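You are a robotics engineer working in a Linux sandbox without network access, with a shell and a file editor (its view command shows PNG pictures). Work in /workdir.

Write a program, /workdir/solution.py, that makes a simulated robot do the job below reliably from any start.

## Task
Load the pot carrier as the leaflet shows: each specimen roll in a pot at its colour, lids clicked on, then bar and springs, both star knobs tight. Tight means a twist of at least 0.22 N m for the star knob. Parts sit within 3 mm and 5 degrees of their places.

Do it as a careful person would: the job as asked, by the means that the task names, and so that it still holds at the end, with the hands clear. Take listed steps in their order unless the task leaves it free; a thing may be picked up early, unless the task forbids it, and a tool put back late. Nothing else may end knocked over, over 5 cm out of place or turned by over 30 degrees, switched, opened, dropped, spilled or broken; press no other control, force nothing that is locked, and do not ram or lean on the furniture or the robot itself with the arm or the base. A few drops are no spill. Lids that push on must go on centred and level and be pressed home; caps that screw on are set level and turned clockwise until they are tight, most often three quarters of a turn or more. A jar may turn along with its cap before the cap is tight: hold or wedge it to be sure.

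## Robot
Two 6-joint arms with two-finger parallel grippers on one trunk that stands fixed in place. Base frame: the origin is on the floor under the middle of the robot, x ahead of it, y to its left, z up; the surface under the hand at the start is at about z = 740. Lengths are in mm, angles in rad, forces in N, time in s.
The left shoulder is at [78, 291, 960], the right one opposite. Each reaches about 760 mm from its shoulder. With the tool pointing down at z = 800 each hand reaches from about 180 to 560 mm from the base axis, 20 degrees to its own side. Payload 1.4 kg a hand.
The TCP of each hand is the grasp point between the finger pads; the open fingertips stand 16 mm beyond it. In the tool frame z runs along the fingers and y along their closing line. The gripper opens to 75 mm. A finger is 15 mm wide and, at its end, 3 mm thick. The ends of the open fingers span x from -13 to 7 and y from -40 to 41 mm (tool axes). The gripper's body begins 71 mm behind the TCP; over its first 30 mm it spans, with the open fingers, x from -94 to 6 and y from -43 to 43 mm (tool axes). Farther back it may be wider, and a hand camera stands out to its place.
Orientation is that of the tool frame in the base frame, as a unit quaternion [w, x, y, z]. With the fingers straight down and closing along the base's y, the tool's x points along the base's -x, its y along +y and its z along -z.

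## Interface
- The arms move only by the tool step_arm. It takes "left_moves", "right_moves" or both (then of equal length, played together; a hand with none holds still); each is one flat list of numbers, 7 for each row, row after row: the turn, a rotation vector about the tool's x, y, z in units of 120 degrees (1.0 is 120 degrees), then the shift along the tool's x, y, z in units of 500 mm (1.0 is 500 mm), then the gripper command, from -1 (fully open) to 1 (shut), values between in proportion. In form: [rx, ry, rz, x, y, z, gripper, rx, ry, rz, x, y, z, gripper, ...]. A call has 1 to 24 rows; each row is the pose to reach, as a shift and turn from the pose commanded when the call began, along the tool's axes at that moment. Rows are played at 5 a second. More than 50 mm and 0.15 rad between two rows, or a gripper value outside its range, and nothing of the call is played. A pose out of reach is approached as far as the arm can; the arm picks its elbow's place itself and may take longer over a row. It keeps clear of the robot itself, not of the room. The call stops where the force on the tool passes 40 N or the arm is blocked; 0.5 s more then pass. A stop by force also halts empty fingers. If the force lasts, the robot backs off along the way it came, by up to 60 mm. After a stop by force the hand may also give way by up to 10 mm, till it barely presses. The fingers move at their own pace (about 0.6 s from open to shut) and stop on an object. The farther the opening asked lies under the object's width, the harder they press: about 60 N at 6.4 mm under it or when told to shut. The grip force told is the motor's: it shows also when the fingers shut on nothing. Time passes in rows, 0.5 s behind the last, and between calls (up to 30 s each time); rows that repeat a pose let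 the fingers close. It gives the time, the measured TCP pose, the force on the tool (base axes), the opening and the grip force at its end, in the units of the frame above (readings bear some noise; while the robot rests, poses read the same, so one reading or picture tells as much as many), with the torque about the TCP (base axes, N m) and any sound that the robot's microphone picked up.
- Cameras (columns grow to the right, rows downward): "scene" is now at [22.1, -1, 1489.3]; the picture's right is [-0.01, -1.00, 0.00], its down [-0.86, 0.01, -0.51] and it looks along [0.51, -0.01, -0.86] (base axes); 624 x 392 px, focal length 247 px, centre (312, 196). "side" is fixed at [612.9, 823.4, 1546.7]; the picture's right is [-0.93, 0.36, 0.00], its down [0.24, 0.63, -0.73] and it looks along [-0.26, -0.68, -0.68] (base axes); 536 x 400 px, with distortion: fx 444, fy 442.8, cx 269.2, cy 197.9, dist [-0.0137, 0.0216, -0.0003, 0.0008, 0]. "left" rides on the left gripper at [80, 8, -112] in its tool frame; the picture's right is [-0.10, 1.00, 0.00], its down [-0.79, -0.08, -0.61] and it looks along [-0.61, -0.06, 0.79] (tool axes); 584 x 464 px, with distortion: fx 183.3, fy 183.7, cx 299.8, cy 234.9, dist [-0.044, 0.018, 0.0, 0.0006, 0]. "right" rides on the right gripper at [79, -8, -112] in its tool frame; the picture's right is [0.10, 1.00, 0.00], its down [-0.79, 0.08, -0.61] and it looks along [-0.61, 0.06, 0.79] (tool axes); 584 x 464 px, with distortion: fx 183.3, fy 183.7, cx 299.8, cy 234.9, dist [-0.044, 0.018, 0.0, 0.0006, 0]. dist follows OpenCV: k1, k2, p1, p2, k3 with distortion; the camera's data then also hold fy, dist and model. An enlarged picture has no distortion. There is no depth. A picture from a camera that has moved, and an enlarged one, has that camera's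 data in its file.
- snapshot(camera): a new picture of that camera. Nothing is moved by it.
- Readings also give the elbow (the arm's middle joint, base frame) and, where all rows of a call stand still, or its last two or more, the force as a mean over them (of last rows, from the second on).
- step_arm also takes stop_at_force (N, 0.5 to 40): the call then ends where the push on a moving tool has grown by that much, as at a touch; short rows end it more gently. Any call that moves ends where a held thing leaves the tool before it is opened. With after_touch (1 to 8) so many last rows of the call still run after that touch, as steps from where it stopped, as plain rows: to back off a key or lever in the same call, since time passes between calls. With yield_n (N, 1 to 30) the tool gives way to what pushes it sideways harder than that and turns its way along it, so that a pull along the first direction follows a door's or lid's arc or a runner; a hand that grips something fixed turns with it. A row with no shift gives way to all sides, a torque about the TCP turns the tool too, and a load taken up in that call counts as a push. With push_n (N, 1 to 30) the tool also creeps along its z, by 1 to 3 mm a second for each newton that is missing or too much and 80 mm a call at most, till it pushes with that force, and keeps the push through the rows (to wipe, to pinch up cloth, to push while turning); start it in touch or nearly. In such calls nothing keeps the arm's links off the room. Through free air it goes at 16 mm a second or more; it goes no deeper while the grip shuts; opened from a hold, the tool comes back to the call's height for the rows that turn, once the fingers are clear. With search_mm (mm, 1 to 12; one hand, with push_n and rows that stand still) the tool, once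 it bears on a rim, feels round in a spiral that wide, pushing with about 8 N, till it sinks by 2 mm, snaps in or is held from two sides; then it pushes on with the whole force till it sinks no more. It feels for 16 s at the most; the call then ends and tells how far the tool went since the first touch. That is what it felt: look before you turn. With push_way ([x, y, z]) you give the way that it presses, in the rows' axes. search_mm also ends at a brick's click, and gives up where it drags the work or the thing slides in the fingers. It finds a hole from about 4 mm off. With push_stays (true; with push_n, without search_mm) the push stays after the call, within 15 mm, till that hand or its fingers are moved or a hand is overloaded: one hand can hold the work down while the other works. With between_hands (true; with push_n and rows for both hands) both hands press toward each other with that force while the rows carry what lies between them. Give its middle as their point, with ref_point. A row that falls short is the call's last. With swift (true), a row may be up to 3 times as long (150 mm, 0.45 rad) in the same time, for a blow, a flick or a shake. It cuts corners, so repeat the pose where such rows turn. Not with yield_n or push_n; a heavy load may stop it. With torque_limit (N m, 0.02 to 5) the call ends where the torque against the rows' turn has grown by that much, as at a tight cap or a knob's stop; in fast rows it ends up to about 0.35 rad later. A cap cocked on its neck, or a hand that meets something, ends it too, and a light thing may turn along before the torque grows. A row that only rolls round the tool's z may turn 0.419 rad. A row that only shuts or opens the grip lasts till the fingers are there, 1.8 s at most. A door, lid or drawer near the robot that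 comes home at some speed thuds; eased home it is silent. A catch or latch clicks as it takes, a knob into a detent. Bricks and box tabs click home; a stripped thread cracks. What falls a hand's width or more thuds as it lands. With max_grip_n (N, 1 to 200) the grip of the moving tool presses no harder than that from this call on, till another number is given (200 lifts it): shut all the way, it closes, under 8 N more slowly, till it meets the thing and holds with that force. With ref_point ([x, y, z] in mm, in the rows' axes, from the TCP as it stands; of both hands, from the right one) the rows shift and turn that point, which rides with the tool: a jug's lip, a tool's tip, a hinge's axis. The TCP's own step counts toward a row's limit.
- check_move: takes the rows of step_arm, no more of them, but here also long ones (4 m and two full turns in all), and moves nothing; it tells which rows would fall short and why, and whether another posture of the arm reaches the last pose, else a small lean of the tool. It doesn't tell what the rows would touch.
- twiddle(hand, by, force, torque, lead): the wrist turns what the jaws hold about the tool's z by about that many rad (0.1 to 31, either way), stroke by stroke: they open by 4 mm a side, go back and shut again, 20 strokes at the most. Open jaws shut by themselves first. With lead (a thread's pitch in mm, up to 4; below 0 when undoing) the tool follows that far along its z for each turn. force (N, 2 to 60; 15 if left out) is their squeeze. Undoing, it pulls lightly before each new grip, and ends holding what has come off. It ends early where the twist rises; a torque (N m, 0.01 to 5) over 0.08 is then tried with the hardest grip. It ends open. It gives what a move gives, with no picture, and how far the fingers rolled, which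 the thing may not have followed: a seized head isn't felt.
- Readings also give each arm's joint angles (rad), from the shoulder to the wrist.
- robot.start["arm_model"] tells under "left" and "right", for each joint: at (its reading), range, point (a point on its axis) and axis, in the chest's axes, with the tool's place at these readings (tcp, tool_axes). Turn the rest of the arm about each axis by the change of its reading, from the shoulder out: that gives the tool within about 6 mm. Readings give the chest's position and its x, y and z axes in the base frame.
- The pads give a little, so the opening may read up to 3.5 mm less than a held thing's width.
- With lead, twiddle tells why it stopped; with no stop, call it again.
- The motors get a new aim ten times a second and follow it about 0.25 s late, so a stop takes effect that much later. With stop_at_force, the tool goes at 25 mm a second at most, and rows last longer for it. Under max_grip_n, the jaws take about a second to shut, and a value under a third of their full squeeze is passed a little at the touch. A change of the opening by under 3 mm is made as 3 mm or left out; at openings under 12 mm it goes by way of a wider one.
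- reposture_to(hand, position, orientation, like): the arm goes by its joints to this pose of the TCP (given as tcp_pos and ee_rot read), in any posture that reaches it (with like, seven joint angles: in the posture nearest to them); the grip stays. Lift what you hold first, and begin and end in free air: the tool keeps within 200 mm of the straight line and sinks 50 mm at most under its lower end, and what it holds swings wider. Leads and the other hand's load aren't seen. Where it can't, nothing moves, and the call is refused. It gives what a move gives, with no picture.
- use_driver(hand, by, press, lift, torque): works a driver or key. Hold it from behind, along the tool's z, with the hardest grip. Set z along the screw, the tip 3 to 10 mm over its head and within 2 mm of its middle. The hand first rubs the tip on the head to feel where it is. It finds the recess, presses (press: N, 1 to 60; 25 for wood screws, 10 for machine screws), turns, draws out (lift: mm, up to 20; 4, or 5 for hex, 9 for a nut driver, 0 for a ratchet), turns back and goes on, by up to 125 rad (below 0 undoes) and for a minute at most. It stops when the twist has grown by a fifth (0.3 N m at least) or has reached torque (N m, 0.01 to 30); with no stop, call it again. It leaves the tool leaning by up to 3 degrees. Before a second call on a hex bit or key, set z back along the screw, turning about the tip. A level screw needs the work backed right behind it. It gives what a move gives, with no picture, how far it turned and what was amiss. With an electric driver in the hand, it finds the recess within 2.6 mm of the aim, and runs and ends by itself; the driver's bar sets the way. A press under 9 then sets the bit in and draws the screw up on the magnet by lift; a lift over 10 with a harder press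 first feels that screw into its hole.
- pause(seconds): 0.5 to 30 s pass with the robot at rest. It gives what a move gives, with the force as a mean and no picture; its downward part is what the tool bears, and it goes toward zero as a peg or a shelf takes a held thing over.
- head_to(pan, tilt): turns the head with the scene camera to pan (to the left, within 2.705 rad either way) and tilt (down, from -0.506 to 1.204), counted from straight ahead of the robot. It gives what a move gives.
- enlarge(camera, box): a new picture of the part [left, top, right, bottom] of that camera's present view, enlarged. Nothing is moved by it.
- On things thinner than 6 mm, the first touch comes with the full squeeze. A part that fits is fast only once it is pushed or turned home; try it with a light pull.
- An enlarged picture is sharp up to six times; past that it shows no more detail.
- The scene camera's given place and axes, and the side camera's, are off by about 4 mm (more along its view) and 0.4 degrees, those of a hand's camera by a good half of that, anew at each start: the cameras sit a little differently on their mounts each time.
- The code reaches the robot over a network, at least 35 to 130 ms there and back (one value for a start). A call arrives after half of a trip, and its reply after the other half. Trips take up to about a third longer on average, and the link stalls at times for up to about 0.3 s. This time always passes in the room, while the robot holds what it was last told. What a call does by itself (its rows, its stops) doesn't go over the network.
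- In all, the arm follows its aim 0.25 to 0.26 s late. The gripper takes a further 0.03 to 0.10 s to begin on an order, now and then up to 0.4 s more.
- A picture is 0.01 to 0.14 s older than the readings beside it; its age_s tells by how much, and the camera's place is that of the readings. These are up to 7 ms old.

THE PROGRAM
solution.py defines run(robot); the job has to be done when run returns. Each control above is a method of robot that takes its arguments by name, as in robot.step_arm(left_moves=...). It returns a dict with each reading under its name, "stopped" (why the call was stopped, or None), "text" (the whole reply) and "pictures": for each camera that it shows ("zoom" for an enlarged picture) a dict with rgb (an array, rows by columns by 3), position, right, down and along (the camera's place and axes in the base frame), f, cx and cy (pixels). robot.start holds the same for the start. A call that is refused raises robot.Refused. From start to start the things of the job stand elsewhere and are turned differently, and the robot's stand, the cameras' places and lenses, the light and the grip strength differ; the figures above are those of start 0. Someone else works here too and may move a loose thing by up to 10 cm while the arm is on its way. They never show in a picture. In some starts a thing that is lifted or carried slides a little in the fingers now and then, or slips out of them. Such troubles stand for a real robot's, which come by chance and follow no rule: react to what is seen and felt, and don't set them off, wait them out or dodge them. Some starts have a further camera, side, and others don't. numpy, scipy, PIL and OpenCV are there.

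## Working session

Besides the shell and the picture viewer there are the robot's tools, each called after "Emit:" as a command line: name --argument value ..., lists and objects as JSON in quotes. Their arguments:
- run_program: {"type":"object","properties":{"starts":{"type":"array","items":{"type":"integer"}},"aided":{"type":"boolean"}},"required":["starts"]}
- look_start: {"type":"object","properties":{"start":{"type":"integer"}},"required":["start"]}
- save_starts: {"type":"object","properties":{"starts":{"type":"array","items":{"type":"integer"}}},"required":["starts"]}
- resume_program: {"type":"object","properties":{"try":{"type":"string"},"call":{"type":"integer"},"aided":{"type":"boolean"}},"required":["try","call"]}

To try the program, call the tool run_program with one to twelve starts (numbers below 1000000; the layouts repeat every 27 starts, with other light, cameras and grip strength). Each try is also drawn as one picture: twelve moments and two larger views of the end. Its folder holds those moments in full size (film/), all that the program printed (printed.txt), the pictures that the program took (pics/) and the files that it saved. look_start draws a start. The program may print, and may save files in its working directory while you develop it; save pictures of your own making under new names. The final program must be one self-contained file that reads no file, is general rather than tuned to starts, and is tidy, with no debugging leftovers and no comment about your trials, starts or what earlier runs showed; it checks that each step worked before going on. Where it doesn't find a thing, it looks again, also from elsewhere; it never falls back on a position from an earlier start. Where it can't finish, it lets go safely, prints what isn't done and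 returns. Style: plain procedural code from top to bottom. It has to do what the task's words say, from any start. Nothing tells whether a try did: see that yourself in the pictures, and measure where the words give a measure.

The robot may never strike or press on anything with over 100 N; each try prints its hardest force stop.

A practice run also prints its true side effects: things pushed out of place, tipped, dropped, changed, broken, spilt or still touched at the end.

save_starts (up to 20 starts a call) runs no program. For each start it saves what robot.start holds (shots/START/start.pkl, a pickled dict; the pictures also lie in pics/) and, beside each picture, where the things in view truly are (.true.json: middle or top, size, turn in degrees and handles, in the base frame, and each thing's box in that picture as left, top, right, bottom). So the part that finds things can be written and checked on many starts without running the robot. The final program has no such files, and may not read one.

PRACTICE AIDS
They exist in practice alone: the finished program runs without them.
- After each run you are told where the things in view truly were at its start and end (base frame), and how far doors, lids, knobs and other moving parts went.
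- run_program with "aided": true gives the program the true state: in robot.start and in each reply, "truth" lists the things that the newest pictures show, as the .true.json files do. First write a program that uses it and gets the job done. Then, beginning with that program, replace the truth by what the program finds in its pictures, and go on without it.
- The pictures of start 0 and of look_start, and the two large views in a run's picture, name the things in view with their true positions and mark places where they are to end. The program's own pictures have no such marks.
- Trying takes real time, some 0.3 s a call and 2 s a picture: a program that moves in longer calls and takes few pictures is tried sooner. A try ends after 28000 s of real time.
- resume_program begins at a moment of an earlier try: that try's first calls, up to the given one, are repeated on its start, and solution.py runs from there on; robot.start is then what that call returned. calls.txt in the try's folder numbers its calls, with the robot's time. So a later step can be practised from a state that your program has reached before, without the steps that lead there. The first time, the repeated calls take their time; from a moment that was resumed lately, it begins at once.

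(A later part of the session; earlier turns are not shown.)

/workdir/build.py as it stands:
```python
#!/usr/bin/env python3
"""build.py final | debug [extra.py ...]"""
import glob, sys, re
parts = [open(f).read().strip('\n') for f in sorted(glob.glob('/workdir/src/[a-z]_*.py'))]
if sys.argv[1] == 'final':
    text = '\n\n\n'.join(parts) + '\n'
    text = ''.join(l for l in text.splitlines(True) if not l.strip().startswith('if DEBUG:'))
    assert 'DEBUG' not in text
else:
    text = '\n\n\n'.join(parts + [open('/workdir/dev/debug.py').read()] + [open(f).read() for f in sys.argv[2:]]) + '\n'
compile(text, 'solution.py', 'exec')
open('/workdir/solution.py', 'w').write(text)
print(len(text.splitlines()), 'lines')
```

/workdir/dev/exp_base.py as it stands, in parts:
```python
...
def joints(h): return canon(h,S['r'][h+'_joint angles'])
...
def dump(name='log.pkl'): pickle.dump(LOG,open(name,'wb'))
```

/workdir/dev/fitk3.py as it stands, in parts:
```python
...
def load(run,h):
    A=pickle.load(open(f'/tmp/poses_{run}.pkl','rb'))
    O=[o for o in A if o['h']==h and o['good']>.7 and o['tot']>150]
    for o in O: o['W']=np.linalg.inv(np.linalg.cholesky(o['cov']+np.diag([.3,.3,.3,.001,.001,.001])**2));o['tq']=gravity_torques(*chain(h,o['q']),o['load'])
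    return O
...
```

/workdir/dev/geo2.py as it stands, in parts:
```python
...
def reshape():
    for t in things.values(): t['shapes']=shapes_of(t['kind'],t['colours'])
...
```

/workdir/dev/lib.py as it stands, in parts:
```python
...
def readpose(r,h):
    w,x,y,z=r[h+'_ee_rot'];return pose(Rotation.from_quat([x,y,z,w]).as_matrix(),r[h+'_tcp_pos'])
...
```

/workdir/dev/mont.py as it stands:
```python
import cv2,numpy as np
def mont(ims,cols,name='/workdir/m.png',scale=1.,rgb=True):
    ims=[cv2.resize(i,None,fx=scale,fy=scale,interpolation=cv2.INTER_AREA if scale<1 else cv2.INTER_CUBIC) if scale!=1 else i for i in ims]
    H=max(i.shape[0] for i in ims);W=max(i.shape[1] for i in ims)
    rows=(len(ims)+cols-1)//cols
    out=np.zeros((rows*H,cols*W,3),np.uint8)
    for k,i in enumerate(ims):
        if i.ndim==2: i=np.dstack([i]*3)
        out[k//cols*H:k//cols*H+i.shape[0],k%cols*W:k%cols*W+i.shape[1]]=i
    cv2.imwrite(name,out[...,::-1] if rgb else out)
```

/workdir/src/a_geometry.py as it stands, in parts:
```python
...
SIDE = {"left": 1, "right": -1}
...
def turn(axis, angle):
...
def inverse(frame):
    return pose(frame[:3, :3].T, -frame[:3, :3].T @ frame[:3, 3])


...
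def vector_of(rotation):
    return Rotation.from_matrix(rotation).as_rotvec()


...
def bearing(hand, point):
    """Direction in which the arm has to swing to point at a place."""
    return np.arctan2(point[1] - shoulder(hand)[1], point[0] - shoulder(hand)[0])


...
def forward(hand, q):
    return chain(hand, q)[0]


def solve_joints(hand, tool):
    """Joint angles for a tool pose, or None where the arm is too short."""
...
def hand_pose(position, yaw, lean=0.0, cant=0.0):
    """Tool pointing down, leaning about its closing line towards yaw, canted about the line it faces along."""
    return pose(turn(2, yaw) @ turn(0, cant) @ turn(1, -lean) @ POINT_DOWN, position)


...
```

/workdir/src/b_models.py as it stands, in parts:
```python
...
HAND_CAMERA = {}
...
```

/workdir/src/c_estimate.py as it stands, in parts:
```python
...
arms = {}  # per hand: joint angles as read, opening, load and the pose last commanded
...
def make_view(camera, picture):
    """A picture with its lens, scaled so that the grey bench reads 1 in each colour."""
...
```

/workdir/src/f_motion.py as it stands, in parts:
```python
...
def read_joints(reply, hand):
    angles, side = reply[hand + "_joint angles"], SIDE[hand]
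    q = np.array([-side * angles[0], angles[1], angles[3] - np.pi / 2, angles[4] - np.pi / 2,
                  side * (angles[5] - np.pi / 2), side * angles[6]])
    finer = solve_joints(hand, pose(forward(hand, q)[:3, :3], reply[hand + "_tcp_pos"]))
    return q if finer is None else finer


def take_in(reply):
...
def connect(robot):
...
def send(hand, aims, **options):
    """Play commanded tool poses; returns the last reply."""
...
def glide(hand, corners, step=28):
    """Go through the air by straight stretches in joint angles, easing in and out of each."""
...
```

View /workdir/m.png

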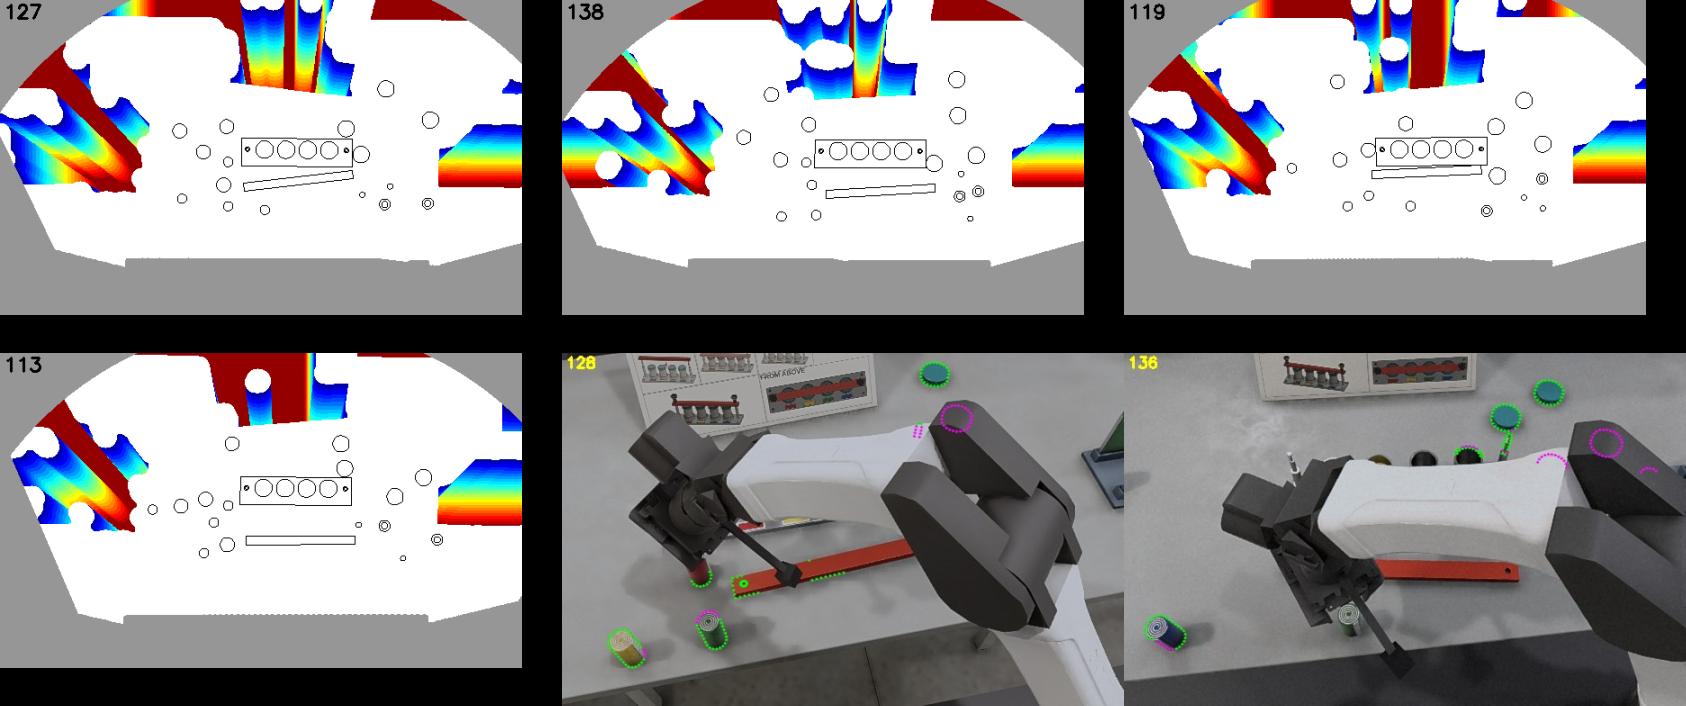

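```bash
cd /workdir && cat runs/*/log.txt | grep -o "stopped in row.*" | sed -E 's/[0-9.]+/N/g' | cut -c1-170 | sort | uniq -c | sort -rn | head; cat dev/jt.py; grep -h "settle" runs/019_*/log.txt | awk '{n[$2]++; if($3>1.5)b++; t++} END{for(k in n)print k,n[k]; print "bad",b,"of",t}' | sort; grep -B8 -A22 "cannot be set down" runs/019_start129/log.txt | grep -E "fetch|yaw|placed" | cut -c1-150;  grep -B14 -A30 "cannot be set down" runs/019_start138/log.txt | grep -E "fetch|yaw|placed" | cut -c1-150
```

```text
      9 stopped in row N (left hand): the arm was blocked (hand on something outside); the commanded pose is now the measured one []
      6 stopped in row N (right hand): the arm was blocked; the commanded pose is now the measured one ['stops so far: N', 'stopped in row N (right hand): the arm was blocked; th
      4 stopped in row N (left hand): the held thing left the tool; the commanded pose is now the measured one []
      2 stopped in row N (right hand): the arm was blocked (hand on something outside); the commanded pose is now the measured one []
      1 stopped in row N (right hand): the arm was blocked; the commanded pose is now the measured one []
      1 stopped in row N (left hand): the held thing left the tool; the commanded pose is now the measured one ['heard: thud']
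      1 stopped in row N (left hand): the force on the tool passed its limit at N N (the readings are from after the stop); the commanded pose is now the measured one []
      1 stopped in row N (left hand): the force on the tool changed by as much as was asked; the commanded pose now lies on the row's line, as far along as the tool got ["stopped
      1 stopped in row N (left hand): the arm was blocked; the commanded pose is now the measured one []
# jt.py RUN first last : read tool positions by call
from lib import *
d=sorted(glob.glob(f'/workdir/runs/*{sys.argv[1]}'))[-1]
np.set_printoptions(precision=1,suppress=True,linewidth=200)
for l in open(d+'/joints.txt'):
    w=l.split()
    if float(sys.argv[2])<=float(w[1])<=float(sys.argv[3]):
        h='left' if w[2]=='1' else 'right';a=np.array(w[5:29],float).reshape(4,6)
        A,R,G=(forward(h,np.radians(a[k])) for k in range(3))
        print(w[0],w[1],w[3],'goal',G[:3,3],'read-goal',(R-G)[:3,3],'dq',a[1]-a[2],'aim-goal',a[0]-a[2],w[-2],w[-1])
0 170
1 265
2 188
3 151
4 142
5 116
6 273
bad 191 of 1305
   yaw -108 inf
fetch spring 2 [ 357.13 -230.78  750.  ] 0 2.52 left [-24.  35.] False
   yaw 0 1.68
placed bar True [-0.   -0.7   0.18] [ 0.16  0.03 -0.06] 1188.3
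fetch spring 1 [ 471.76 -401.13  750.  ] 0 3.41 right [ 0. 40.] False
   yaw -108 inf
fetch spring 1 [ 473.05 -401.19  750.  ] 0 3.41 right [ 0. 40.] False
   yaw 0 2.06
placed spring 1 True [ 0.36 -0.13  0.62] [0. 0. 0.] 1310.3
```

```bash
cd /workdir && python3 dev/jt.py 019_start127 815 850 | cut -c1-200 | head -30
```

```text
556 817.6 24 goal [541.8  -5.9 876.6] read-goal [-77.7 -28.3 -26.8] dq [  2.  -14.7  31.2 -16.8  -0.5  -1. ] aim-goal [  2.3 -15.   30.5 -16.2  -0.7  -1. ] follow bring_over
557 820.7 13 goal [541.8  -5.9 876.6] read-goal [-0.8 -1.6  0.5] dq [-0.2 -0.6  1.1 -0.7  0.3  0.3] aim-goal [-0.2  0.2 -0.3 -0.1  0.2  0.2] follow bring_over
560 822.4 4 goal [541.3  -6.4 864.1] read-goal [ 1.8 -0.9 -1.9] dq [-0.1  0.5 -0.5  0.1 -0.3 -0.1] aim-goal [-0.1  0.6 -0.5  0.  -0.4 -0.2] follow settle
561 823.4 2 goal [541.3  -6.4 864.2] read-goal [-1.1 -0.5 -3.1] dq [ 0.   0.1  0.5 -0.4  0.   0.1] aim-goal [-0.2 -0.3 -0.2 -0.1  0.2  0.1] follow settle
562 824.3 2 goal [541.4  -6.4 864.2] read-goal [1.9 1.1 4.9] dq [ 0.  -0.1 -0.9  0.6 -0.2 -0.3] aim-goal [-0.2 -0.4 -1.   0.6  0.1 -0.2] follow settle
563 825.3 2 goal [541.4  -6.4 864.3] read-goal [-0.1 -0.5 -1.4] dq [-0.1 -0.   0.3 -0.3  0.3  0.1] aim-goal [-0.2 -0.1  0.1 -0.2  0.3  0.3] follow settle
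564 826.2 2 goal [541.4  -6.4 864.3] read-goal [ 0.7 -1.3  0.6] dq [-0.1 -0.  -0.1  0.2 -0.1 -0.1] aim-goal [-0.2 -0.1 -0.7  0.4 -0.2 -0.1] follow settle
567 827.5 2 goal [541.4  -6.1 864.5] read-goal [-0.3  0.5  1.1] dq [ 0.  -0.2  0.1 -0.1  0.1  0.1] aim-goal [ 0.   0.3 -0.6  0.3  0.2  0.2] follow settle
568 828.5 2 goal [541.4  -6.1 864.5] read-goal [-0.3 -0.3 -0.7] dq [-0.  -0.1  0.5 -0.5  0.   0.1] aim-goal [ 0.2  0.4 -0.7  0.3 -0.1 -0. ] follow settle
569 829.4 2 goal [541.4  -6.1 864.5] read-goal [-1.8  1.9 -0.5] dq [ 0.2 -0.1  0.4 -0.3 -0.  -0.1] aim-goal [ 0.4  0.5 -1.   0.7 -0.1 -0.1] follow settle
570 830.4 2 goal [541.4  -6.1 864.5] read-goal [ 0.9 -1.3  0.7] dq [-0.1  0.1 -0.5  0.6 -0.   0.2] aim-goal [-0.2  0.6 -1.3  0.9 -0.1  0.2] follow settle
571 832.0 5 goal [541.3  -6.  853.5] read-goal [2.7 0.2 6.3] dq [-0.1 -0.3 -0.8  0.5  0.   0.3] aim-goal [-0.2  0.5 -0.4  0.1 -0.1  0. ] follow insert
572 833.3 4 goal [541.4  -6.1 864.6] read-goal [ 1.  -1.  -0.4] dq [-0.1  0.3 -0.5  0.5 -0.  -0. ] aim-goal [-0.2 -0.1 -0.9  0.5 -0.1  0.1] follow insert
575 835.2 5 goal [541.5  -6.1 853.9] read-goal [ 2.5 -0.5  6.1] dq [-0.2 -0.5 -0.3  0.1  0.2  0. ] aim-goal [-0.2  0.5 -0.4  0.1 -0.1  0.1] follow insert
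576 836.5 4 goal [541.5  -6.1 864.9] read-goal [ 1.6 -1.3  0.4] dq [-0.2  0.2 -0.4  0.3 -0.1  0.1] aim-goal [-0.2 -0.1 -0.9  0.5 -0.1  0.1] follow insert
577 837.5 2 goal [542.7  -6.1 864.9] read-goal [2.3 1.4 3.5] dq [-0.1  0.1 -0.9  0.4  0.1 -0.2] aim-goal [-0.   0.2 -0.9  0.1  0.2 -0. ] follow settle
578 838.4 2 goal [542.7  -6.2 864.9] read-goal [-1.  -0.5 -2.1] dq [ 0.   0.   0.3 -0.2 -0.1 -0. ] aim-goal [ 0.2 -0.2  0.2 -0.2 -0.2  0.2] follow settle
579 839.4 2 goal [542.7  -6.2 864.9] read-goal [-2.4  2.1 -1.5] dq [ 0.3  0.2 -0.1  0.3 -0.   0. ] aim-goal [ 0.4 -0.2 -0.5  0.3  0.2  0.3] follow settle
580 840.4 2 goal [542.7  -6.2 864.9] read-goal [ 1.3 -0.9  0.6] dq [-0.2  0.  -0.2  0.1  0.3  0.1] aim-goal [-0.3 -0.3 -0.  -0.3  0.2  0.1] follow settle
581 841.9 5 goal [542.7  -6.1 853.8] read-goal [2.2 0.3 6.3] dq [-0.1 -0.5 -0.2 -0.1  0.1 -0. ] aim-goal [-0.2  0.2  0.2 -0.3 -0.1  0.1] follow insert
582 843.3 4 goal [542.7  -6.2 864.9] read-goal [ 0.8 -1.6 -1. ] dq [-0.2 -0.   0.3 -0.4  0.1  0.1] aim-goal [-0.2 -0.4 -0.3  0.1 -0.1  0.1] follow insert
583 844.2 2 goal [540.3  -6.2 864.8] read-goal [-2.8 -0.6 -2.9] dq [ 0.2 -0.2  0.9 -0.3 -0.3 -0.1] aim-goal [ 0.4 -0.4  0.2  0.  -0.4 -0. ] follow settle
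584 845.2 2 goal [540.3  -6.2 864.8] read-goal [1.4 0.6 2.4] dq [-0.  -0.1 -0.2 -0.   0.1  0.3] aim-goal [ 0.   0.4 -0.9  0.3  0.2  0.3] follow settle
585 846.3 2 goal [540.3  -6.2 864.8] read-goal [-0.5 -2.9 -3.3] dq [-0.2  0.3 -0.   0.4 -0.2 -0.1] aim-goal [-0.3  0.4 -0.3  0.3 -0.1 -0.2] follow settle
586 847.2 2 goal [540.3  -6.2 864.8] read-goal [ 0.1  0.7 -0.9] dq [-0.   0.1  0.2 -0.4  0.2 -0.1] aim-goal [ 0.  -0.4 -0.3 -0.4  0.2  0.1] follow settle
587 848.2 2 goal [540.3  -6.2 864.8] read-goal [-0.3  1.6 -0.4] dq [ 0.2  0.1  0.1 -0.3 -0.3 -0. ] aim-goal [ 0.4 -0.4 -0.9  0.3 -0.2  0.2] follow settle
588 849.8 5 goal [540.3  -6.2 853.8] read-goal [1.  2.8 6. ] dq [ 0.2 -0.3 -0.7  0.4  0.   0.2] aim-goal [ 0.3  0.1 -0.4  0.1 -0.   0.2] follow insert
```

```bash
cd /workdir && cat > dev/jfit.py <<'E'
import numpy as np,glob,sys
np.set_printoptions(precision=2,suppress=True,linewidth=200)
rows=[]
for d in sorted(glob.glob('/workdir/runs/%s_*'%sys.argv[1])):
    L=[l.split() for l in open(d+'/joints.txt')]
    for a,b,c in zip(L,L[1:],L[2:]):
        if b[-1]==c[-1]=='settle' and a[2]==b[2]==c[2] and int(c[3])<=2:
            A,B,C=(np.array(w[5:29],float).reshape(4,6) for w in (a,b,c))
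            rows.append((B[1]-A[1],C[0]-B[0],C[1]-B[1],C[2]-B[1],C[1]-C[2],float(c[1])-float(b[1]),int(d.split('start')[1])))
prev,daim,dread,want,err=(np.array([r[k] for r in rows]) for k in range(5));st=np.array([r[6] for r in rows])
print(len(rows),'rms want',want.std(0),'rms err',err.std(0))
edges=[0,.1,.2,.3,.45,.6,.8,1.1,1.5,2.5]
for j in range(6):
    for nm,sg in (('same',1),('rev ',-1)):
        m=(np.abs(prev[:,j])>.15)&(np.sign(prev[:,j])*sg==np.sign(daim[:,j]))
        x=np.abs(daim[m,j]);y=dread[m,j]*np.sign(daim[m,j])
        print(j,nm,' '.join('%4.2f:%5.2f~%4.2f'%(x[k].mean(),y[k].mean(),y[k].std()) if k.sum()>4 else ' '*15 for a,b in zip(edges,edges[1:]) for k in [(x>=a)&(x<b)]))
E
python3 dev/jfit.py 019
```

```text
3184 rms want [0.16 0.31 0.69 0.51 0.18 0.16] rms err [0.14 0.31 0.65 0.48 0.17 0.16]
0 same 0.05: 0.09~0.10 0.15: 0.14~0.12 0.25: 0.18~0.08 0.32: 0.22~0.09                                                                                
0 rev  0.05: 0.02~0.10 0.15: 0.07~0.08 0.25: 0.13~0.08 0.37: 0.20~0.07 0.53: 0.29~0.07 0.69: 0.44~0.10 0.83: 0.63~0.18                                
1 same 0.04: 0.16~0.21 0.14: 0.30~0.28 0.24: 0.45~0.66 0.36: 0.47~0.54                                 0.94: 2.35~1.66                                
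1 rev  0.05:-0.07~0.25 0.16: 0.03~0.23 0.25: 0.07~0.24 0.38: 0.13~0.26 0.52: 0.22~0.56 0.72: 0.25~0.27 0.90: 0.47~0.34 1.21: 1.12~1.15 1.82: 2.45~1.50
2 same 0.04: 0.32~0.44 0.15: 0.45~0.45 0.25: 0.60~0.68 0.37: 0.79~0.74 0.52: 0.98~1.51 0.69: 0.79~0.65 0.98: 0.74~0.21 1.28: 2.82~2.22                
2 rev  0.05:-0.05~0.68 0.15: 0.05~0.82 0.25: 0.17~0.40 0.37: 0.34~0.45 0.54: 0.44~0.55 0.70: 0.56~0.49 0.93: 0.89~0.51 1.25: 1.48~0.82 1.75: 2.55~1.61
3 same 0.04: 0.25~0.43 0.14: 0.46~0.55 0.24: 0.57~0.44 0.37: 0.62~0.45 0.52: 0.81~0.56 0.70: 0.98~0.94 0.87: 1.44~1.21                                
3 rev  0.05:-0.09~0.42 0.16: 0.17~0.37 0.25: 0.30~0.43 0.37: 0.42~0.49 0.53: 0.43~0.41 0.69: 0.65~0.40 0.91: 1.01~0.48 1.22: 1.60~0.91 1.94: 2.68~1.47
4 same 0.03: 0.13~0.15 0.14: 0.26~0.21                                                                                                                
4 rev  0.05:-0.02~0.14 0.15: 0.04~0.15 0.25: 0.11~0.16 0.39: 0.23~0.16 0.50: 0.39~0.17 0.64: 0.61~0.17                                                
5 same 0.04: 0.17~0.15 0.13: 0.23~0.19 0.24: 0.38~0.29                                                                                                
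5 rev  0.05:-0.02~0.12 0.15: 0.07~0.16 0.27: 0.14~0.15 0.37: 0.26~0.16 0.49: 0.46~0.18 0.64: 0.56~0.16                                                
```

```bash
cd /workdir && cat > dev/jfit2.py <<'E'
import numpy as np,glob,sys
np.set_printoptions(precision=2,suppress=True,linewidth=200)
rows=[]
for d in sorted(glob.glob('/workdir/runs/%s_*'%sys.argv[1])):
    L=[l.split() for l in open(d+'/joints.txt')]
    for a,b,c in zip(L,L[1:],L[2:]):
        if b[-1]==c[-1]=='settle' and a[2]==b[2]==c[2] and int(c[3])<=2 and int(b[3])<=2:
            A,B,C=(np.array(w[5:29],float).reshape(4,6) for w in (a,b,c))
            if C[1][2]<-50 or np.abs(C[1]-B[1]).max()>2.5: continue
            rows.append((B[0]-A[0],B[1]-A[1],C[0]-B[0],C[1]-B[1],np.full(6,int(d.split('start')[1]))))
pa,pr,da,dr,st=(np.array([r[k] for r in rows]) for k in range(5))
print(len(rows))
for j in range(6):
    X=np.c_[da[:,j],np.tanh(dr[:,j]/.05)-np.tanh(pr[:,j]/.05),pa[:,j],pr[:,j]]
    X2=np.c_[da[:,j],pa[:,j],pr[:,j]];X3=np.c_[da,pa[:,j],pr[:,j]]
    for x in (X,X2,X3):
        c=np.linalg.lstsq(x,dr[:,j])[0];print(j,c,'res %.3f of %.3f'%((dr[:,j]-x@c).std(),dr[:,j].std()),end=' | ')
    print()
for s in np.unique(st):
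    m=st[:,0]==s
    print(int(s),m.sum(),np.array([np.linalg.lstsq(da[m,j:j+1],dr[m,j])[0][0] for j in range(6)]))
E
python3 dev/jfit2.py 019
```

```text
2705
0 [ 0.52  0.04  0.24 -0.15] res 0.076 of 0.224 | 0 [ 0.59  0.29 -0.32] res 0.081 of 0.224 | 0 [ 0.59  0.   -0.   -0.   -0.   -0.02  0.29 -0.31] res 0.080 of 0.224 | 
1 [ 0.22  0.1   0.24 -0.05] res 0.189 of 0.297 | 1 [ 0.42  0.22 -0.11] res 0.205 of 0.297 | 1 [-0.    0.41 -0.02  0.01 -0.02 -0.    0.23 -0.11] res 0.205 of 0.297 | 
2 [ 0.6   0.17  0.48 -0.29] res 0.426 of 0.845 | 2 [ 0.92  0.44 -0.29] res 0.447 of 0.845 | 2 [ 0.02  0.06  0.98  0.09  0.04 -0.02  0.47 -0.33] res 0.446 of 0.845 | 
3 [ 0.58  0.17  0.48 -0.25] res 0.341 of 0.708 | 3 [ 0.94  0.47 -0.31] res 0.368 of 0.708 | 3 [-0.04 -0.06 -0.07  0.9  -0.05  0.01  0.48 -0.31] res 0.366 of 0.708 | 
4 [ 0.45  0.08  0.33 -0.12] res 0.146 of 0.285 | 4 [ 0.72  0.34 -0.23] res 0.157 of 0.285 | 4 [ 0.03  0.    0.01  0.01  0.72  0.01  0.35 -0.24] res 0.157 of 0.285 | 
5 [ 0.38  0.09  0.38 -0.16] res 0.138 of 0.266 | 5 [ 0.78  0.38 -0.23] res 0.152 of 0.266 | 5 [-0.02  0.    0.02  0.02 -0.    0.78  0.38 -0.22] res 0.151 of 0.266 | 
113 109 [0.62 0.41 1.07 1.03 0.7  0.8 ]
115 18 [0.62 0.42 0.76 0.81 0.76 0.88]
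119 253 [0.62 0.45 1.05 1.04 0.74 0.81]
122 188 [0.66 0.4  0.92 1.04 0.62 0.85]
124 211 [0.63 0.45 0.96 0.96 0.67 0.74]
127 693 [0.62 0.32 0.88 0.95 0.74 0.76]
128 258 [0.61 0.46 0.94 1.01 0.65 0.84]
129 222 [0.65 0.44 0.97 1.03 0.68 0.67]
131 106 [0.63 0.35 0.86 0.96 0.67 0.77]
132 186 [0.61 0.51 1.04 0.99 0.69 0.74]
137 187 [0.63 0.39 0.89 0.95 0.69 0.7 ]
138 274 [0.63 0.48 1.04 1.05 0.78 0.7 ]
```

```bash
cd /workdir && cat > dev/exp9.py <<'E'
KEEP = False
def run(robot):
    connect(robot)
    h = 'right'; rng = np.random.default_rng(1)
    glide(h, [solve_joints(h, hand_pose([540, -100, 930], 0.4, 0.6))])
    base = solve_joints(h, arms[h]['aim'])
    out = []
    for k in range(60):
        aim = base + np.radians(rng.normal(0, [0.3, 0.4, 0.5, 0.5, 0.3, 0.3]))
        n = (1, 2, 4)[k % 3]
        r = send(h, [forward(h, aim)] * n)
        seq = [np.r_[r['time_s'], np.degrees(arms[h]['read'] - base)]]
        for i in range(4):
            r = take_in(robot.pause(seconds=0.5)) if k < 30 else send(h, [forward(h, aim)])
            seq.append(np.r_[r['time_s'], np.degrees(arms[h]['read'] - base)])
        out.append((np.degrees(aim - base), n, np.array(seq)))
    pickle.dump(out, open('steps.pkl', 'wb'))
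E
./build.py debug dev/exp9.py
```

```text
2261 lines
```

Emit:
run_program --starts '[127]'

```text
start 127: the program ran to its end; ended at 287 s after 302 calls; force stops 0; side effects: none; picture: runs/022_start127/film.png
truly, at the start (base frame, mm): small test pot middle [539.0, 262.0, 780.0], turned -116.0 degrees; red specimen roll middle [358.0, 176.0, 772.0], turned -30.0 degrees; small test pot middle [430.0, 193.0, 780.0], turned -84.0 degrees; yellow specimen roll middle [382.0, 332.0, 772.0], turned -90.0 degrees; small test pot middle [608.0, 342.0, 780.0], turned 162.0 degrees; green specimen roll middle [348.0, 54.0, 772.0], turned -80.0 degrees; small test pot middle [625.0, 185.0, 780.0], turned 69.0 degrees; blue specimen roll middle [506.0, 179.0, 772.0], turned -120.0 degrees; clamp bar middle [447.0, -55.0, 747.0], turned 97.0 degrees; clamp spring middle [403.0, -270.0, 750.0], turned -124.0 degrees; clamp spring middle [432.0, -362.0, 750.0], turned -104.0 degrees; test pot lid middle [537.0, -264.0, 748.0], turned -122.0 degrees; test pot lid middle [655.0, -494.0, 748.0], turned -76.0 degrees; test pot lid middle [622.0, -213.0, 748.0], turned -102.0 degrees; test pot lid middle [757.0, -344.0, 748.0], turned -84.0 degrees; star knob middle [373.0, -346.0, 752.0], turned -113.0 degrees
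truly, at the end (base frame, mm): small test pot middle [539.0, 262.0, 780.0], turned -116.0 degrees; red specimen roll middle [358.0, 176.0, 772.0], turned -30.0 degrees; small test pot middle [430.0, 193.0, 780.0], turned -84.0 degrees; yellow specimen roll middle [382.0, 332.0, 772.0], turned -90.0 degrees; small test pot middle [608.0, 342.0, 780.0], turned 162.0 degrees; green specimen roll middle [348.0, 54.0, 772.0], turned -80.0 degrees; small test pot middle [625.0, 185.0, 780.0], turned 69.0 degrees; blue specimen roll middle [506.0, 179.0, 772.0], turned -120.0 degrees; clamp bar middle [447.0, -55.0, 747.0], turned 97.0 degrees; clamp spring middle [403.0, -270.0, 750.0], turned -124.0 degrees; clamp spring middle [432.0, -362.0, 750.0], turned -104.0 degrees; test pot lid middle [537.0, -264.0, 748.0], turned -122.0 degrees; test pot lid middle [655.0, -494.0, 748.0], turned -76.0 degrees; test pot lid middle [622.0, -213.0, 748.0], turned -102.0 degrees; test pot lid middle [757.0, -344.0, 748.0], turned -84.0 degrees; star knob middle [373.0, -346.0, 752.0], turned -113.0 degrees
```

```bash
cd /workdir && python3 - <<'E'
import pickle,numpy as np
np.set_printoptions(precision=2,suppress=True,linewidth=200)
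o=pickle.load(open('runs/022_start127/steps.pkl','rb'))
for k in list(range(1,9))+list(range(31,39)):
    a,n,s=o[k];p=o[k-1][2][-1,1:]
    print(k,n,' | '.join('j%d aim%5.2f was%5.2f '%(j,a[j],p[j])+' '.join('%5.2f'%x for x in s[:,1+j]) for j in (1,2,3)))
E
```

```text
1 2 j1 aim 0.23 was 0.06  0.02  0.02  0.02  0.02  0.02 | j2 aim 0.18 was 0.11  0.24  0.24  0.24  0.24  0.24 | j3 aim 0.15 was-0.15  0.04  0.04  0.04  0.04  0.04
2 4 j1 aim-0.07 was 0.02  0.05  0.05  0.05  0.05  0.07 | j2 aim-0.24 was 0.24 -0.18 -0.20 -0.20 -0.20 -0.25 | j3 aim 0.30 was 0.04  0.31  0.33  0.33  0.33  0.37
3 1 j1 aim-0.10 was 0.07  0.02  0.02  0.02  0.04  0.04 | j2 aim 0.00 was-0.25 -0.10 -0.10 -0.10 -0.17 -0.17 | j3 aim-0.14 was 0.37  0.15  0.15  0.15  0.21  0.21
4 2 j1 aim-0.76 was 0.04 -0.16 -0.16 -0.16 -0.25 -0.25 | j2 aim-0.09 was-0.17 -0.08 -0.08 -0.08  0.08  0.08 | j3 aim-0.21 was 0.21 -0.21 -0.21 -0.21 -0.39 -0.39
5 4 j1 aim-0.44 was-0.25 -0.17 -0.17 -0.17 -0.17 -0.17 | j2 aim-0.19 was 0.08 -0.15 -0.15 -0.15 -0.15 -0.15 | j3 aim 1.02 was-0.39  0.90  0.90  0.90  0.90  0.90
6 1 j1 aim-0.66 was-0.17 -0.49 -0.39 -0.39 -0.49 -0.49 | j2 aim 0.08 was-0.15  0.27  0.11  0.11  0.33  0.33 | j3 aim 0.05 was 0.90 -0.12  0.06  0.06 -0.17 -0.17
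7 2 j1 aim-0.38 was-0.49 -0.37 -0.38 -0.38 -0.38 -0.38 | j2 aim-0.05 was 0.33  0.09  0.13  0.13  0.13  0.13 | j3 aim 0.05 was-0.17  0.18  0.15  0.15  0.15  0.15
8 4 j1 aim 0.36 was-0.38  0.25  0.25  0.25  0.23  0.23 | j2 aim 0.16 was 0.13 -0.12 -0.12 -0.12 -0.07 -0.07 | j3 aim-0.41 was 0.15 -0.05 -0.05 -0.05 -0.09 -0.09
31 2 j1 aim 0.03 was 0.39  0.41  0.41  0.41  0.41  0.41 | j2 aim-0.78 was-0.76 -1.18 -1.18 -1.18 -1.18 -1.18 | j3 aim 0.08 was 1.82  0.61  0.61  0.61  0.61  0.61
32 4 j1 aim-1.08 was 0.41 -0.29 -0.29 -0.29 -0.29 -0.29 | j2 aim 0.02 was-1.18 -0.94 -0.94 -0.94 -0.94 -0.94 | j3 aim-0.81 was 0.61 -0.01 -0.01 -0.01 -0.01 -0.01
33 1 j1 aim-0.43 was-0.29 -0.45 -0.51 -0.51 -0.51 -0.51 | j2 aim 0.91 was-0.94  0.78  0.74  0.74  0.74  0.74 | j3 aim 1.01 was-0.01  1.34  1.33  1.33  1.33  1.33
34 2 j1 aim-0.01 was-0.51 -0.27 -0.27 -0.38 -0.38 -0.38 | j2 aim-0.63 was 0.74 -0.15 -0.15  0.05  0.05  0.05 | j3 aim 0.93 was 1.33  0.78  0.78  0.57  0.57  0.57
35 4 j1 aim-0.26 was-0.38 -0.14 -0.14 -0.14 -0.14 -0.14 | j2 aim-0.12 was 0.05 -0.66 -0.66 -0.66 -0.66 -0.66 | j3 aim-0.28 was 0.57  0.35  0.35  0.35  0.35  0.35
36 1 j1 aim-0.08 was-0.14 -0.21 -0.21 -0.21 -0.31 -0.31 | j2 aim-0.17 was-0.66  0.25  0.18  0.18  0.39  0.39 | j3 aim 0.03 was 0.35 -0.31 -0.24 -0.24 -0.46 -0.46
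37 2 j1 aim-0.05 was-0.31 -0.19 -0.19 -0.19 -0.19 -0.19 | j2 aim-0.33 was 0.39  0.01  0.01  0.01  0.01  0.01 | j3 aim-0.26 was-0.46 -0.32 -0.32 -0.32 -0.32 -0.32
38 4 j1 aim-0.30 was-0.19 -0.15 -0.15 -0.15 -0.15 -0.15 | j2 aim 0.18 was 0.01  0.44  0.44  0.44  0.44  0.44 | j3 aim 0.20 was-0.32  0.07  0.07  0.07  0.07  0.07
```

```bash
cd /workdir/dev && python3 - <<'E'
from lib import *
o=pickle.load(open('../runs/022_start127/steps.pkl','rb'))
h='right';base=solve_joints(h,hand_pose([540,-100,930],.4,.6));T0=forward(h,base);R=turn(2,-bearing(h,T0[:3,3]))
def cart(d):
    T=forward(h,base+np.radians(d));return np.r_[R@(T[:3,3]-T0[:3,3]),np.degrees(R@vector_of(T[:3,:3]@T0[:3,:3].T))]
A=np.array([a for a,n,s in o]);Q=np.array([s[0,1:] for a,n,s in o]);Ql=np.array([s[-1,1:] for a,n,s in o]);N=np.array([n for a,n,s in o])
CA,CQ,CL=(np.array([cart(x) for x in X]) for X in (A,Q,Ql))
for sl in (slice(1,30),slice(30,60)):
    print('joint err std',(Q-A)[sl].std(0),'mean',(Q-A)[sl].mean(0));print('cart aim std',CA[sl].std(0),'err std',(CQ-CA)[sl].std(0),'late change',(CL-CQ)[sl].std(0))
for k in range(1,60,2): print(k,N[k],'want',A[k]-Ql[k-1],'err',Q[k]-A[k],'| cart want',(CA[k]-CL[k-1])[[0,1,2,4]],'err',(CQ[k]-CA[k])[[0,1,2,4]])
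E
```

```text
joint err std [0.12 0.23 0.32 0.26 0.16 0.14] mean [ 0.01  0.06  0.11  0.    0.02 -0.01]
cart aim std [2.26 2.99 3.86 0.28 0.6  0.41] err std [0.74 1.11 2.54 0.14 0.28 0.21] late change [0.23 0.45 0.34 0.05 0.08 0.07]
joint err std [0.13 0.26 0.33 0.28 0.18 0.12] mean [ 0.    0.1  -0.1   0.16  0.04 -0.01]
cart aim std [2.36 2.53 2.96 0.28 0.62 0.37] err std [0.6  1.28 1.94 0.15 0.28 0.19] late change [0.09 0.31 0.19 0.05 0.05 0.06]
1 2 want [-0.16  0.17  0.07  0.3   0.11  0.09] err [ 0.03 -0.22  0.06 -0.11 -0.16 -0.08] | cart want [-1.58 -1.15 -2.46  0.55] err [ 0.26 -0.14  1.69 -0.26]
3 1 want [ 0.06 -0.18  0.26 -0.51  0.15  0.22] err [-0.01  0.12 -0.1   0.29 -0.14 -0.22] | cart want [ 0.95  0.8   0.83 -0.43] err [-0.76 -0.34 -0.94  0.31]
5 4 want [ 1.46 -0.2  -0.27  1.42 -0.06 -0.01] err [-0.11  0.28  0.04 -0.12 -0.16  0.02] | cart want [-4.24 13.06  0.93  0.95] err [ 0.16 -1.44 -2.45  0.2 ]
7 2 want [-0.04  0.11 -0.38  0.21  0.12 -0.13] err [ 0.26  0.01  0.14  0.13 -0.14  0.15] | cart want [ 0.74  0.09  0.96 -0.05] err [-1.13  1.8  -1.15  0.28]
9 1 want [ 0.1  -0.66  0.53  0.08 -0.27  0.11] err [-0.16  0.41 -0.07  0.12  0.28  0.01] | cart want [-2.23  0.02  2.38 -0.06] err [-0.35 -0.67 -3.35  0.46]
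11 4 want [ 0.05  0.37 -0.65  0.61  0.3   0.05] err [ 0.   -0.3   0.26  0.05 -0.19 -0.04] | cart want [ 0.21  1.31 -0.34  0.34] err [-1.16 -0.48  0.96  0.01]
13 2 want [ 0.11 -0.23 -0.24 -0.05 -0.4   0.12] err [-0.04  0.3  -0.04  0.14  0.37  0.03] | cart want [ 1.36 -0.29  3.49 -0.51] err [-0.52  0.69 -2.6   0.4 ]
15 1 want [ 0.06  0.01 -0.24  0.14  0.14 -0.65] err [-0.03 -0.06  0.57 -0.42 -0.16 -0.07] | cart want [ 0.46  1.46  1.15 -0.09] err [-0.79 -0.68 -2.25  0.09]
17 4 want [-0.03  0.24  0.87  0.28 -0.17 -0.74] err [ 0.04 -0.15  0.22 -0.27  0.16  0.21] | cart want [-5.04 -0.2  -7.9   1.4 ] err [ 0.16  0.7   0.4  -0.19]
19 2 want [-0.42 -0.25 -0.33  0.22 -0.2   0.17] err [ 0.15  0.16  0.48 -0.28 -0.07 -0.23] | cart want [ 0.71 -4.5   3.84 -0.36] err [-1.09  1.31 -3.84  0.36]
21 1 want [-0.82  0.39  0.36 -0.17 -0.67  0.31] err [ 0.27 -0.14 -0.21  0.01  0.11 -0.21] | cart want [-1.02 -9.64 -5.33  0.57] err [ 0.97  2.95  2.55 -0.35]
23 4 want [ 0.02 -0.54 -0.09  0.86  0.08  0.18] err [ 0.03  0.3   0.28 -0.24 -0.04 -0.13] | cart want [-2.74  0.29  3.77  0.23] err [-0.41  0.27 -3.92  0.34]
25 2 want [ 0.19 -0.03 -1.08 -0.23 -0.42  0.78] err [-0.06  0.04  0.36  0.09  0.07 -0.23] | cart want [ 5.55 -0.07  7.34 -1.35] err [-1.89 -0.16 -2.7   0.49]
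27 1 want [ 0.01  0.31  1.38  0.32  0.3  -0.08] err [-0.06 -0.05 -0.58  0.27  0.06 -0.09] | cart want [ -7.33   1.08 -11.77   2.02] err [ 1.48 -0.28  3.49 -0.36]
29 4 want [-0.29  0.24  0.02 -1.11  0.01  0.42] err [-0.05  0.08 -0.58  0.66  0.07 -0.  ] | cart want [ 4.07 -2.98 -0.3  -0.85] err [-0.11 -0.28  1.75  0.16]
31 2 want [-0.14 -0.35 -0.02 -1.73 -0.43  0.51] err [-0.04  0.38 -0.4   0.53  0.17 -0.14] | cart want [ 7.03 -2.96  6.15 -2.11] err [-0.51  0.24 -1.77  0.5 ]
33 1 want [ 0.04 -0.13  1.86  1.02 -0.59 -0.  ] err [-0.09 -0.03 -0.13  0.33  0.24 -0.01] | cart want [-11.89  -1.34 -11.93   2.74] err [-0.73 -0.12  0.46  0.18]
35 4 want [ 0.23  0.12 -0.17 -0.86  0.19 -0.32] err [-0.05  0.12 -0.54  0.64 -0.03  0.08] | cart want [ 3.99  2.89  1.5  -0.9 ] err [-0.24 -0.55  1.14  0.22]
37 2 want [-0.01  0.26 -0.73  0.2  -0.44 -0.1 ] err [ 0.11 -0.14  0.35 -0.06 -0.07 -0.11] | cart want [ 2.21 -1.31  1.83 -0.26] err [-1.18  0.87 -0.84  0.15]
39 1 want [ 0.39  0.25 -1.15  0.32 -0.13  0.25] err [-0.12 -0.18 -0.12  0.08  0.17  0.1 ] | cart want [ 3.58  2.99  4.25 -0.58] err [ 0.3  -0.7   2.19 -0.23]
41 4 want [-0.54  0.26  0.33  0.37 -0.53  0.28] err [ 0.25 -0.23  0.18 -0.16 -0.01 -0.09] | cart want [-3.   -6.66 -4.97  0.96] err [ 0.    2.28  1.23 -0.22]
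43 2 want [ 0.13 -0.13 -0.32  0.22 -0.43 -0.07] err [-0.16  0.11  0.11  0.19  0.5   0.1 ] | cart want [ 0.57  0.01  2.73 -0.23] err [-1.23 -0.05 -1.92  0.4 ]
45 1 want [-0.26  0.54 -1.42  1.55 -0.13  0.08] err [ 0.09 -0.28 -0.07  0.02  0.1  -0.03] | cart want [-0.23 -2.8   1.31  0.67] err [ 0.33  1.16  2.8  -0.32]
47 4 want [-0.32  0.17  0.69 -0.46  0.14  0.09] err [ 0.08 -0.22 -0.11  0.04  0.18 -0.  ] | cart want [-1.24 -2.61 -4.93  0.4 ] err [ 0.4   1.23  2.54 -0.29]
49 2 want [ 0.36  0.03  0.32 -0.2   0.48 -0.35] err [-0.11 -0.01 -0.17  0.09 -0.08 -0.06] | cart want [-0.59  4.89 -1.86  0.15] err [ 0.39 -1.24  0.96 -0.09]
51 1 want [ 0.58  0.03  0.36  0.7  -0.35  0.5 ] err [-0.05  0.09  0.23 -0.09  0.11 -0.35] | cart want [-4.27  3.83 -3.64  1.08] err [-0.72  0.17 -2.06  0.24]
53 4 want [-0.67  0.61  0.16 -0.54  0.12 -0.07] err [ 0.16 -0.14 -0.25  0.26  0.03  0.12] | cart want [ 1.04 -5.72 -5.44  0.24] err [ 0.15  1.44  2.24 -0.12]
55 2 want [ 0.43 -0.12  0.73 -0.59  0.49 -0.18] err [-0.14  0.11  0.15 -0.16 -0.13  0.15] | cart want [-0.81  5.45 -2.38  0.02] err [-0.05 -1.76 -1.61  0.1 ]
57 1 want [-0.56 -0.62  1.01  0.43  0.18 -0.43] err [ 0.14  0.35 -0.14  0.06  0.11 -0.07] | cart want [-5.72 -4.23 -1.54  0.83] err [ 0.22  1.67 -2.27  0.26]
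59 4 want [ 0.4  -0.48  0.65  0.07  0.03 -0.36] err [-0.14  0.35 -0.06  0.14 -0.02  0.09] | cart want [-2.86  4.04  0.03  0.25] err [-0.49 -1.36 -2.98  0.44]
```

```bash
cd /workdir/dev && python3 - <<'E'
from lib import *
D=[];J=[];RR=[]
for f in glob.glob('../runs/019_*/cp_*.pkl')[:120]:
    r=pickle.load(open(f,'rb'))['reply']
    for h in SIDE:
        a,side=r[h+'_joint angles'],SIDE[h]
        q=np.array([-side*a[0],a[1],a[3]-np.pi/2,a[4]-np.pi/2,side*(a[5]-np.pi/2),side*a[6]])
        if abs(q[0])>1.9: continue
        D.append(forward(h,q)[:3,3]-r[h+'_tcp_pos']);J.append(np.degrees(read_joints(r,h)-q));RR.append(np.degrees(vector_of(forward(h,q)[:3,:3]@readpose(r,h)[:3,:3].T)))
D,J,RR=map(np.array,(D,J,RR));print(len(D),D.mean(0),D.std(0),J.std(0),RR.std(0));print(r['text'])
E
```

```text
89 [ 0.01 -0.   -0.06] [0.24 0.29 0.37] [0.04 0.06 0.16 0.12 0.01 0.03] [0.06 0.08 0.07]
time_s: 741.0
left_tcp_pos: [-66.1, 495.1, 1018.8]
left_ee_rot: [0.011, 0.851, -0.524, -0.025]
left_wrist_force: [0.6, 0.6, -0.4]
left_moment: [0.0, 0.03, 0.0]
left_gripper_width: 46.0
left_gripper_force: 0.0
left_joint angles: [-2.101, -0.007, 0.0, 1.674, 1.44, 1.614, -0.065]
left_elbow: [50.9, 315.9, 1224.0]
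right_tcp_pos: [481.8, 49.2, 890.3]
right_ee_rot: [0.264, -0.329, 0.9, 0.109]
right_wrist_force: [1.8, 2.2, -0.2]
right_moment: [-0.02, 0.0, -0.04]
right_gripper_width: 66.5
right_gripper_force: 0.0
right_joint angles: [0.682, 0.766, 0.0, 1.182, 0.613, 1.538, -0.009]
right_elbow: [218.0, -171.9, 1150.0]
right joints allow a turn about the tool's z of: [2.094, -2.094]
chest position: [-0.0, -0.3, 960.0]
chest axes: [[1.0, 0.0, 0.0], [0.0, 1.0, 0.0], [0.0, 0.0, 1.0]]
head pan, tilt: [-0.103, 0.97]
```

```bash
cd /workdir && cat > dev/exp9.py <<'E'
KEEP = False
def run(robot):
    connect(robot)
    h = 'right'; rng = np.random.default_rng(1)
    out = []
    for P, lean in (([540, -100, 930], 0.6), ([680, -200, 900], 0.7)):
        glide(h, [solve_joints(h, hand_pose(P, 0.3, lean))])
        base = solve_joints(h, arms[h]['aim'])
        for k in range(80):
            aim = base + np.radians(rng.normal(0, [0.3, 0.4, 0.5, 0.5, 0.3, 0.3])) if k < 40 else aim + np.radians(rng.normal(0, 0.15, 6))
            r = send(h, [forward(h, aim)] * 2)
            r2 = robot.pause(seconds=0.5)
            cam = make_view(h, robot.snapshot(camera=h)['pictures'][h])['pose'] @ inverse(HAND_CAMERA[h]) if k % 4 == 0 else None
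            out.append((aim, r, r2, cam))
    for o in out:
        for r in o[1:3]: r.pop('pictures', 0)
    pickle.dump(out, open('steps.pkl', 'wb'))
E
./build.py debug dev/exp9.py
```

```text
2261 lines
```

Emit:
run_program --starts '[127]'

```text
start 127: the program ran to its end; ended at 337 s after 363 calls; force stops 0; side effects: none; picture: runs/023_start127/film.png
truly, at the start (base frame, mm): small test pot middle [539.0, 262.0, 780.0], turned -116.0 degrees; red specimen roll middle [358.0, 176.0, 772.0], turned -30.0 degrees; small test pot middle [430.0, 193.0, 780.0], turned -84.0 degrees; yellow specimen roll middle [382.0, 332.0, 772.0], turned -90.0 degrees; small test pot middle [608.0, 342.0, 780.0], turned 162.0 degrees; green specimen roll middle [348.0, 54.0, 772.0], turned -80.0 degrees; small test pot middle [625.0, 185.0, 780.0], turned 69.0 degrees; blue specimen roll middle [506.0, 179.0, 772.0], turned -120.0 degrees; clamp bar middle [447.0, -55.0, 747.0], turned 97.0 degrees; clamp spring middle [403.0, -270.0, 750.0], turned -124.0 degrees; clamp spring middle [432.0, -362.0, 750.0], turned -104.0 degrees; test pot lid middle [537.0, -264.0, 748.0], turned -122.0 degrees; test pot lid middle [655.0, -494.0, 748.0], turned -76.0 degrees; test pot lid middle [622.0, -213.0, 748.0], turned -102.0 degrees; test pot lid middle [757.0, -344.0, 748.0], turned -84.0 degrees; star knob middle [373.0, -346.0, 752.0], turned -113.0 degrees
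truly, at the end (base frame, mm): small test pot middle [539.0, 262.0, 780.0], turned -116.0 degrees; red specimen roll middle [358.0, 176.0, 772.0], turned -30.0 degrees; small test pot middle [430.0, 193.0, 780.0], turned -84.0 degrees; yellow specimen roll middle [382.0, 332.0, 772.0], turned -90.0 degrees; small test pot middle [608.0, 342.0, 780.0], turned 162.0 degrees; green specimen roll middle [348.0, 54.0, 772.0], turned -80.0 degrees; small test pot middle [625.0, 185.0, 780.0], turned 69.0 degrees; blue specimen roll middle [506.0, 179.0, 772.0], turned -120.0 degrees; clamp bar middle [447.0, -55.0, 747.0], turned 97.0 degrees; clamp spring middle [403.0, -270.0, 750.0], turned -124.0 degrees; clamp spring middle [432.0, -362.0, 750.0], turned -104.0 degrees; test pot lid middle [537.0, -264.0, 748.0], turned -122.0 degrees; test pot lid middle [655.0, -494.0, 748.0], turned -76.0 degrees; test pot lid middle [622.0, -213.0, 748.0], turned -102.0 degrees; test pot lid middle [757.0, -344.0, 748.0], turned -84.0 degrees; star knob middle [373.0, -346.0, 752.0], turned -113.0 degrees
```

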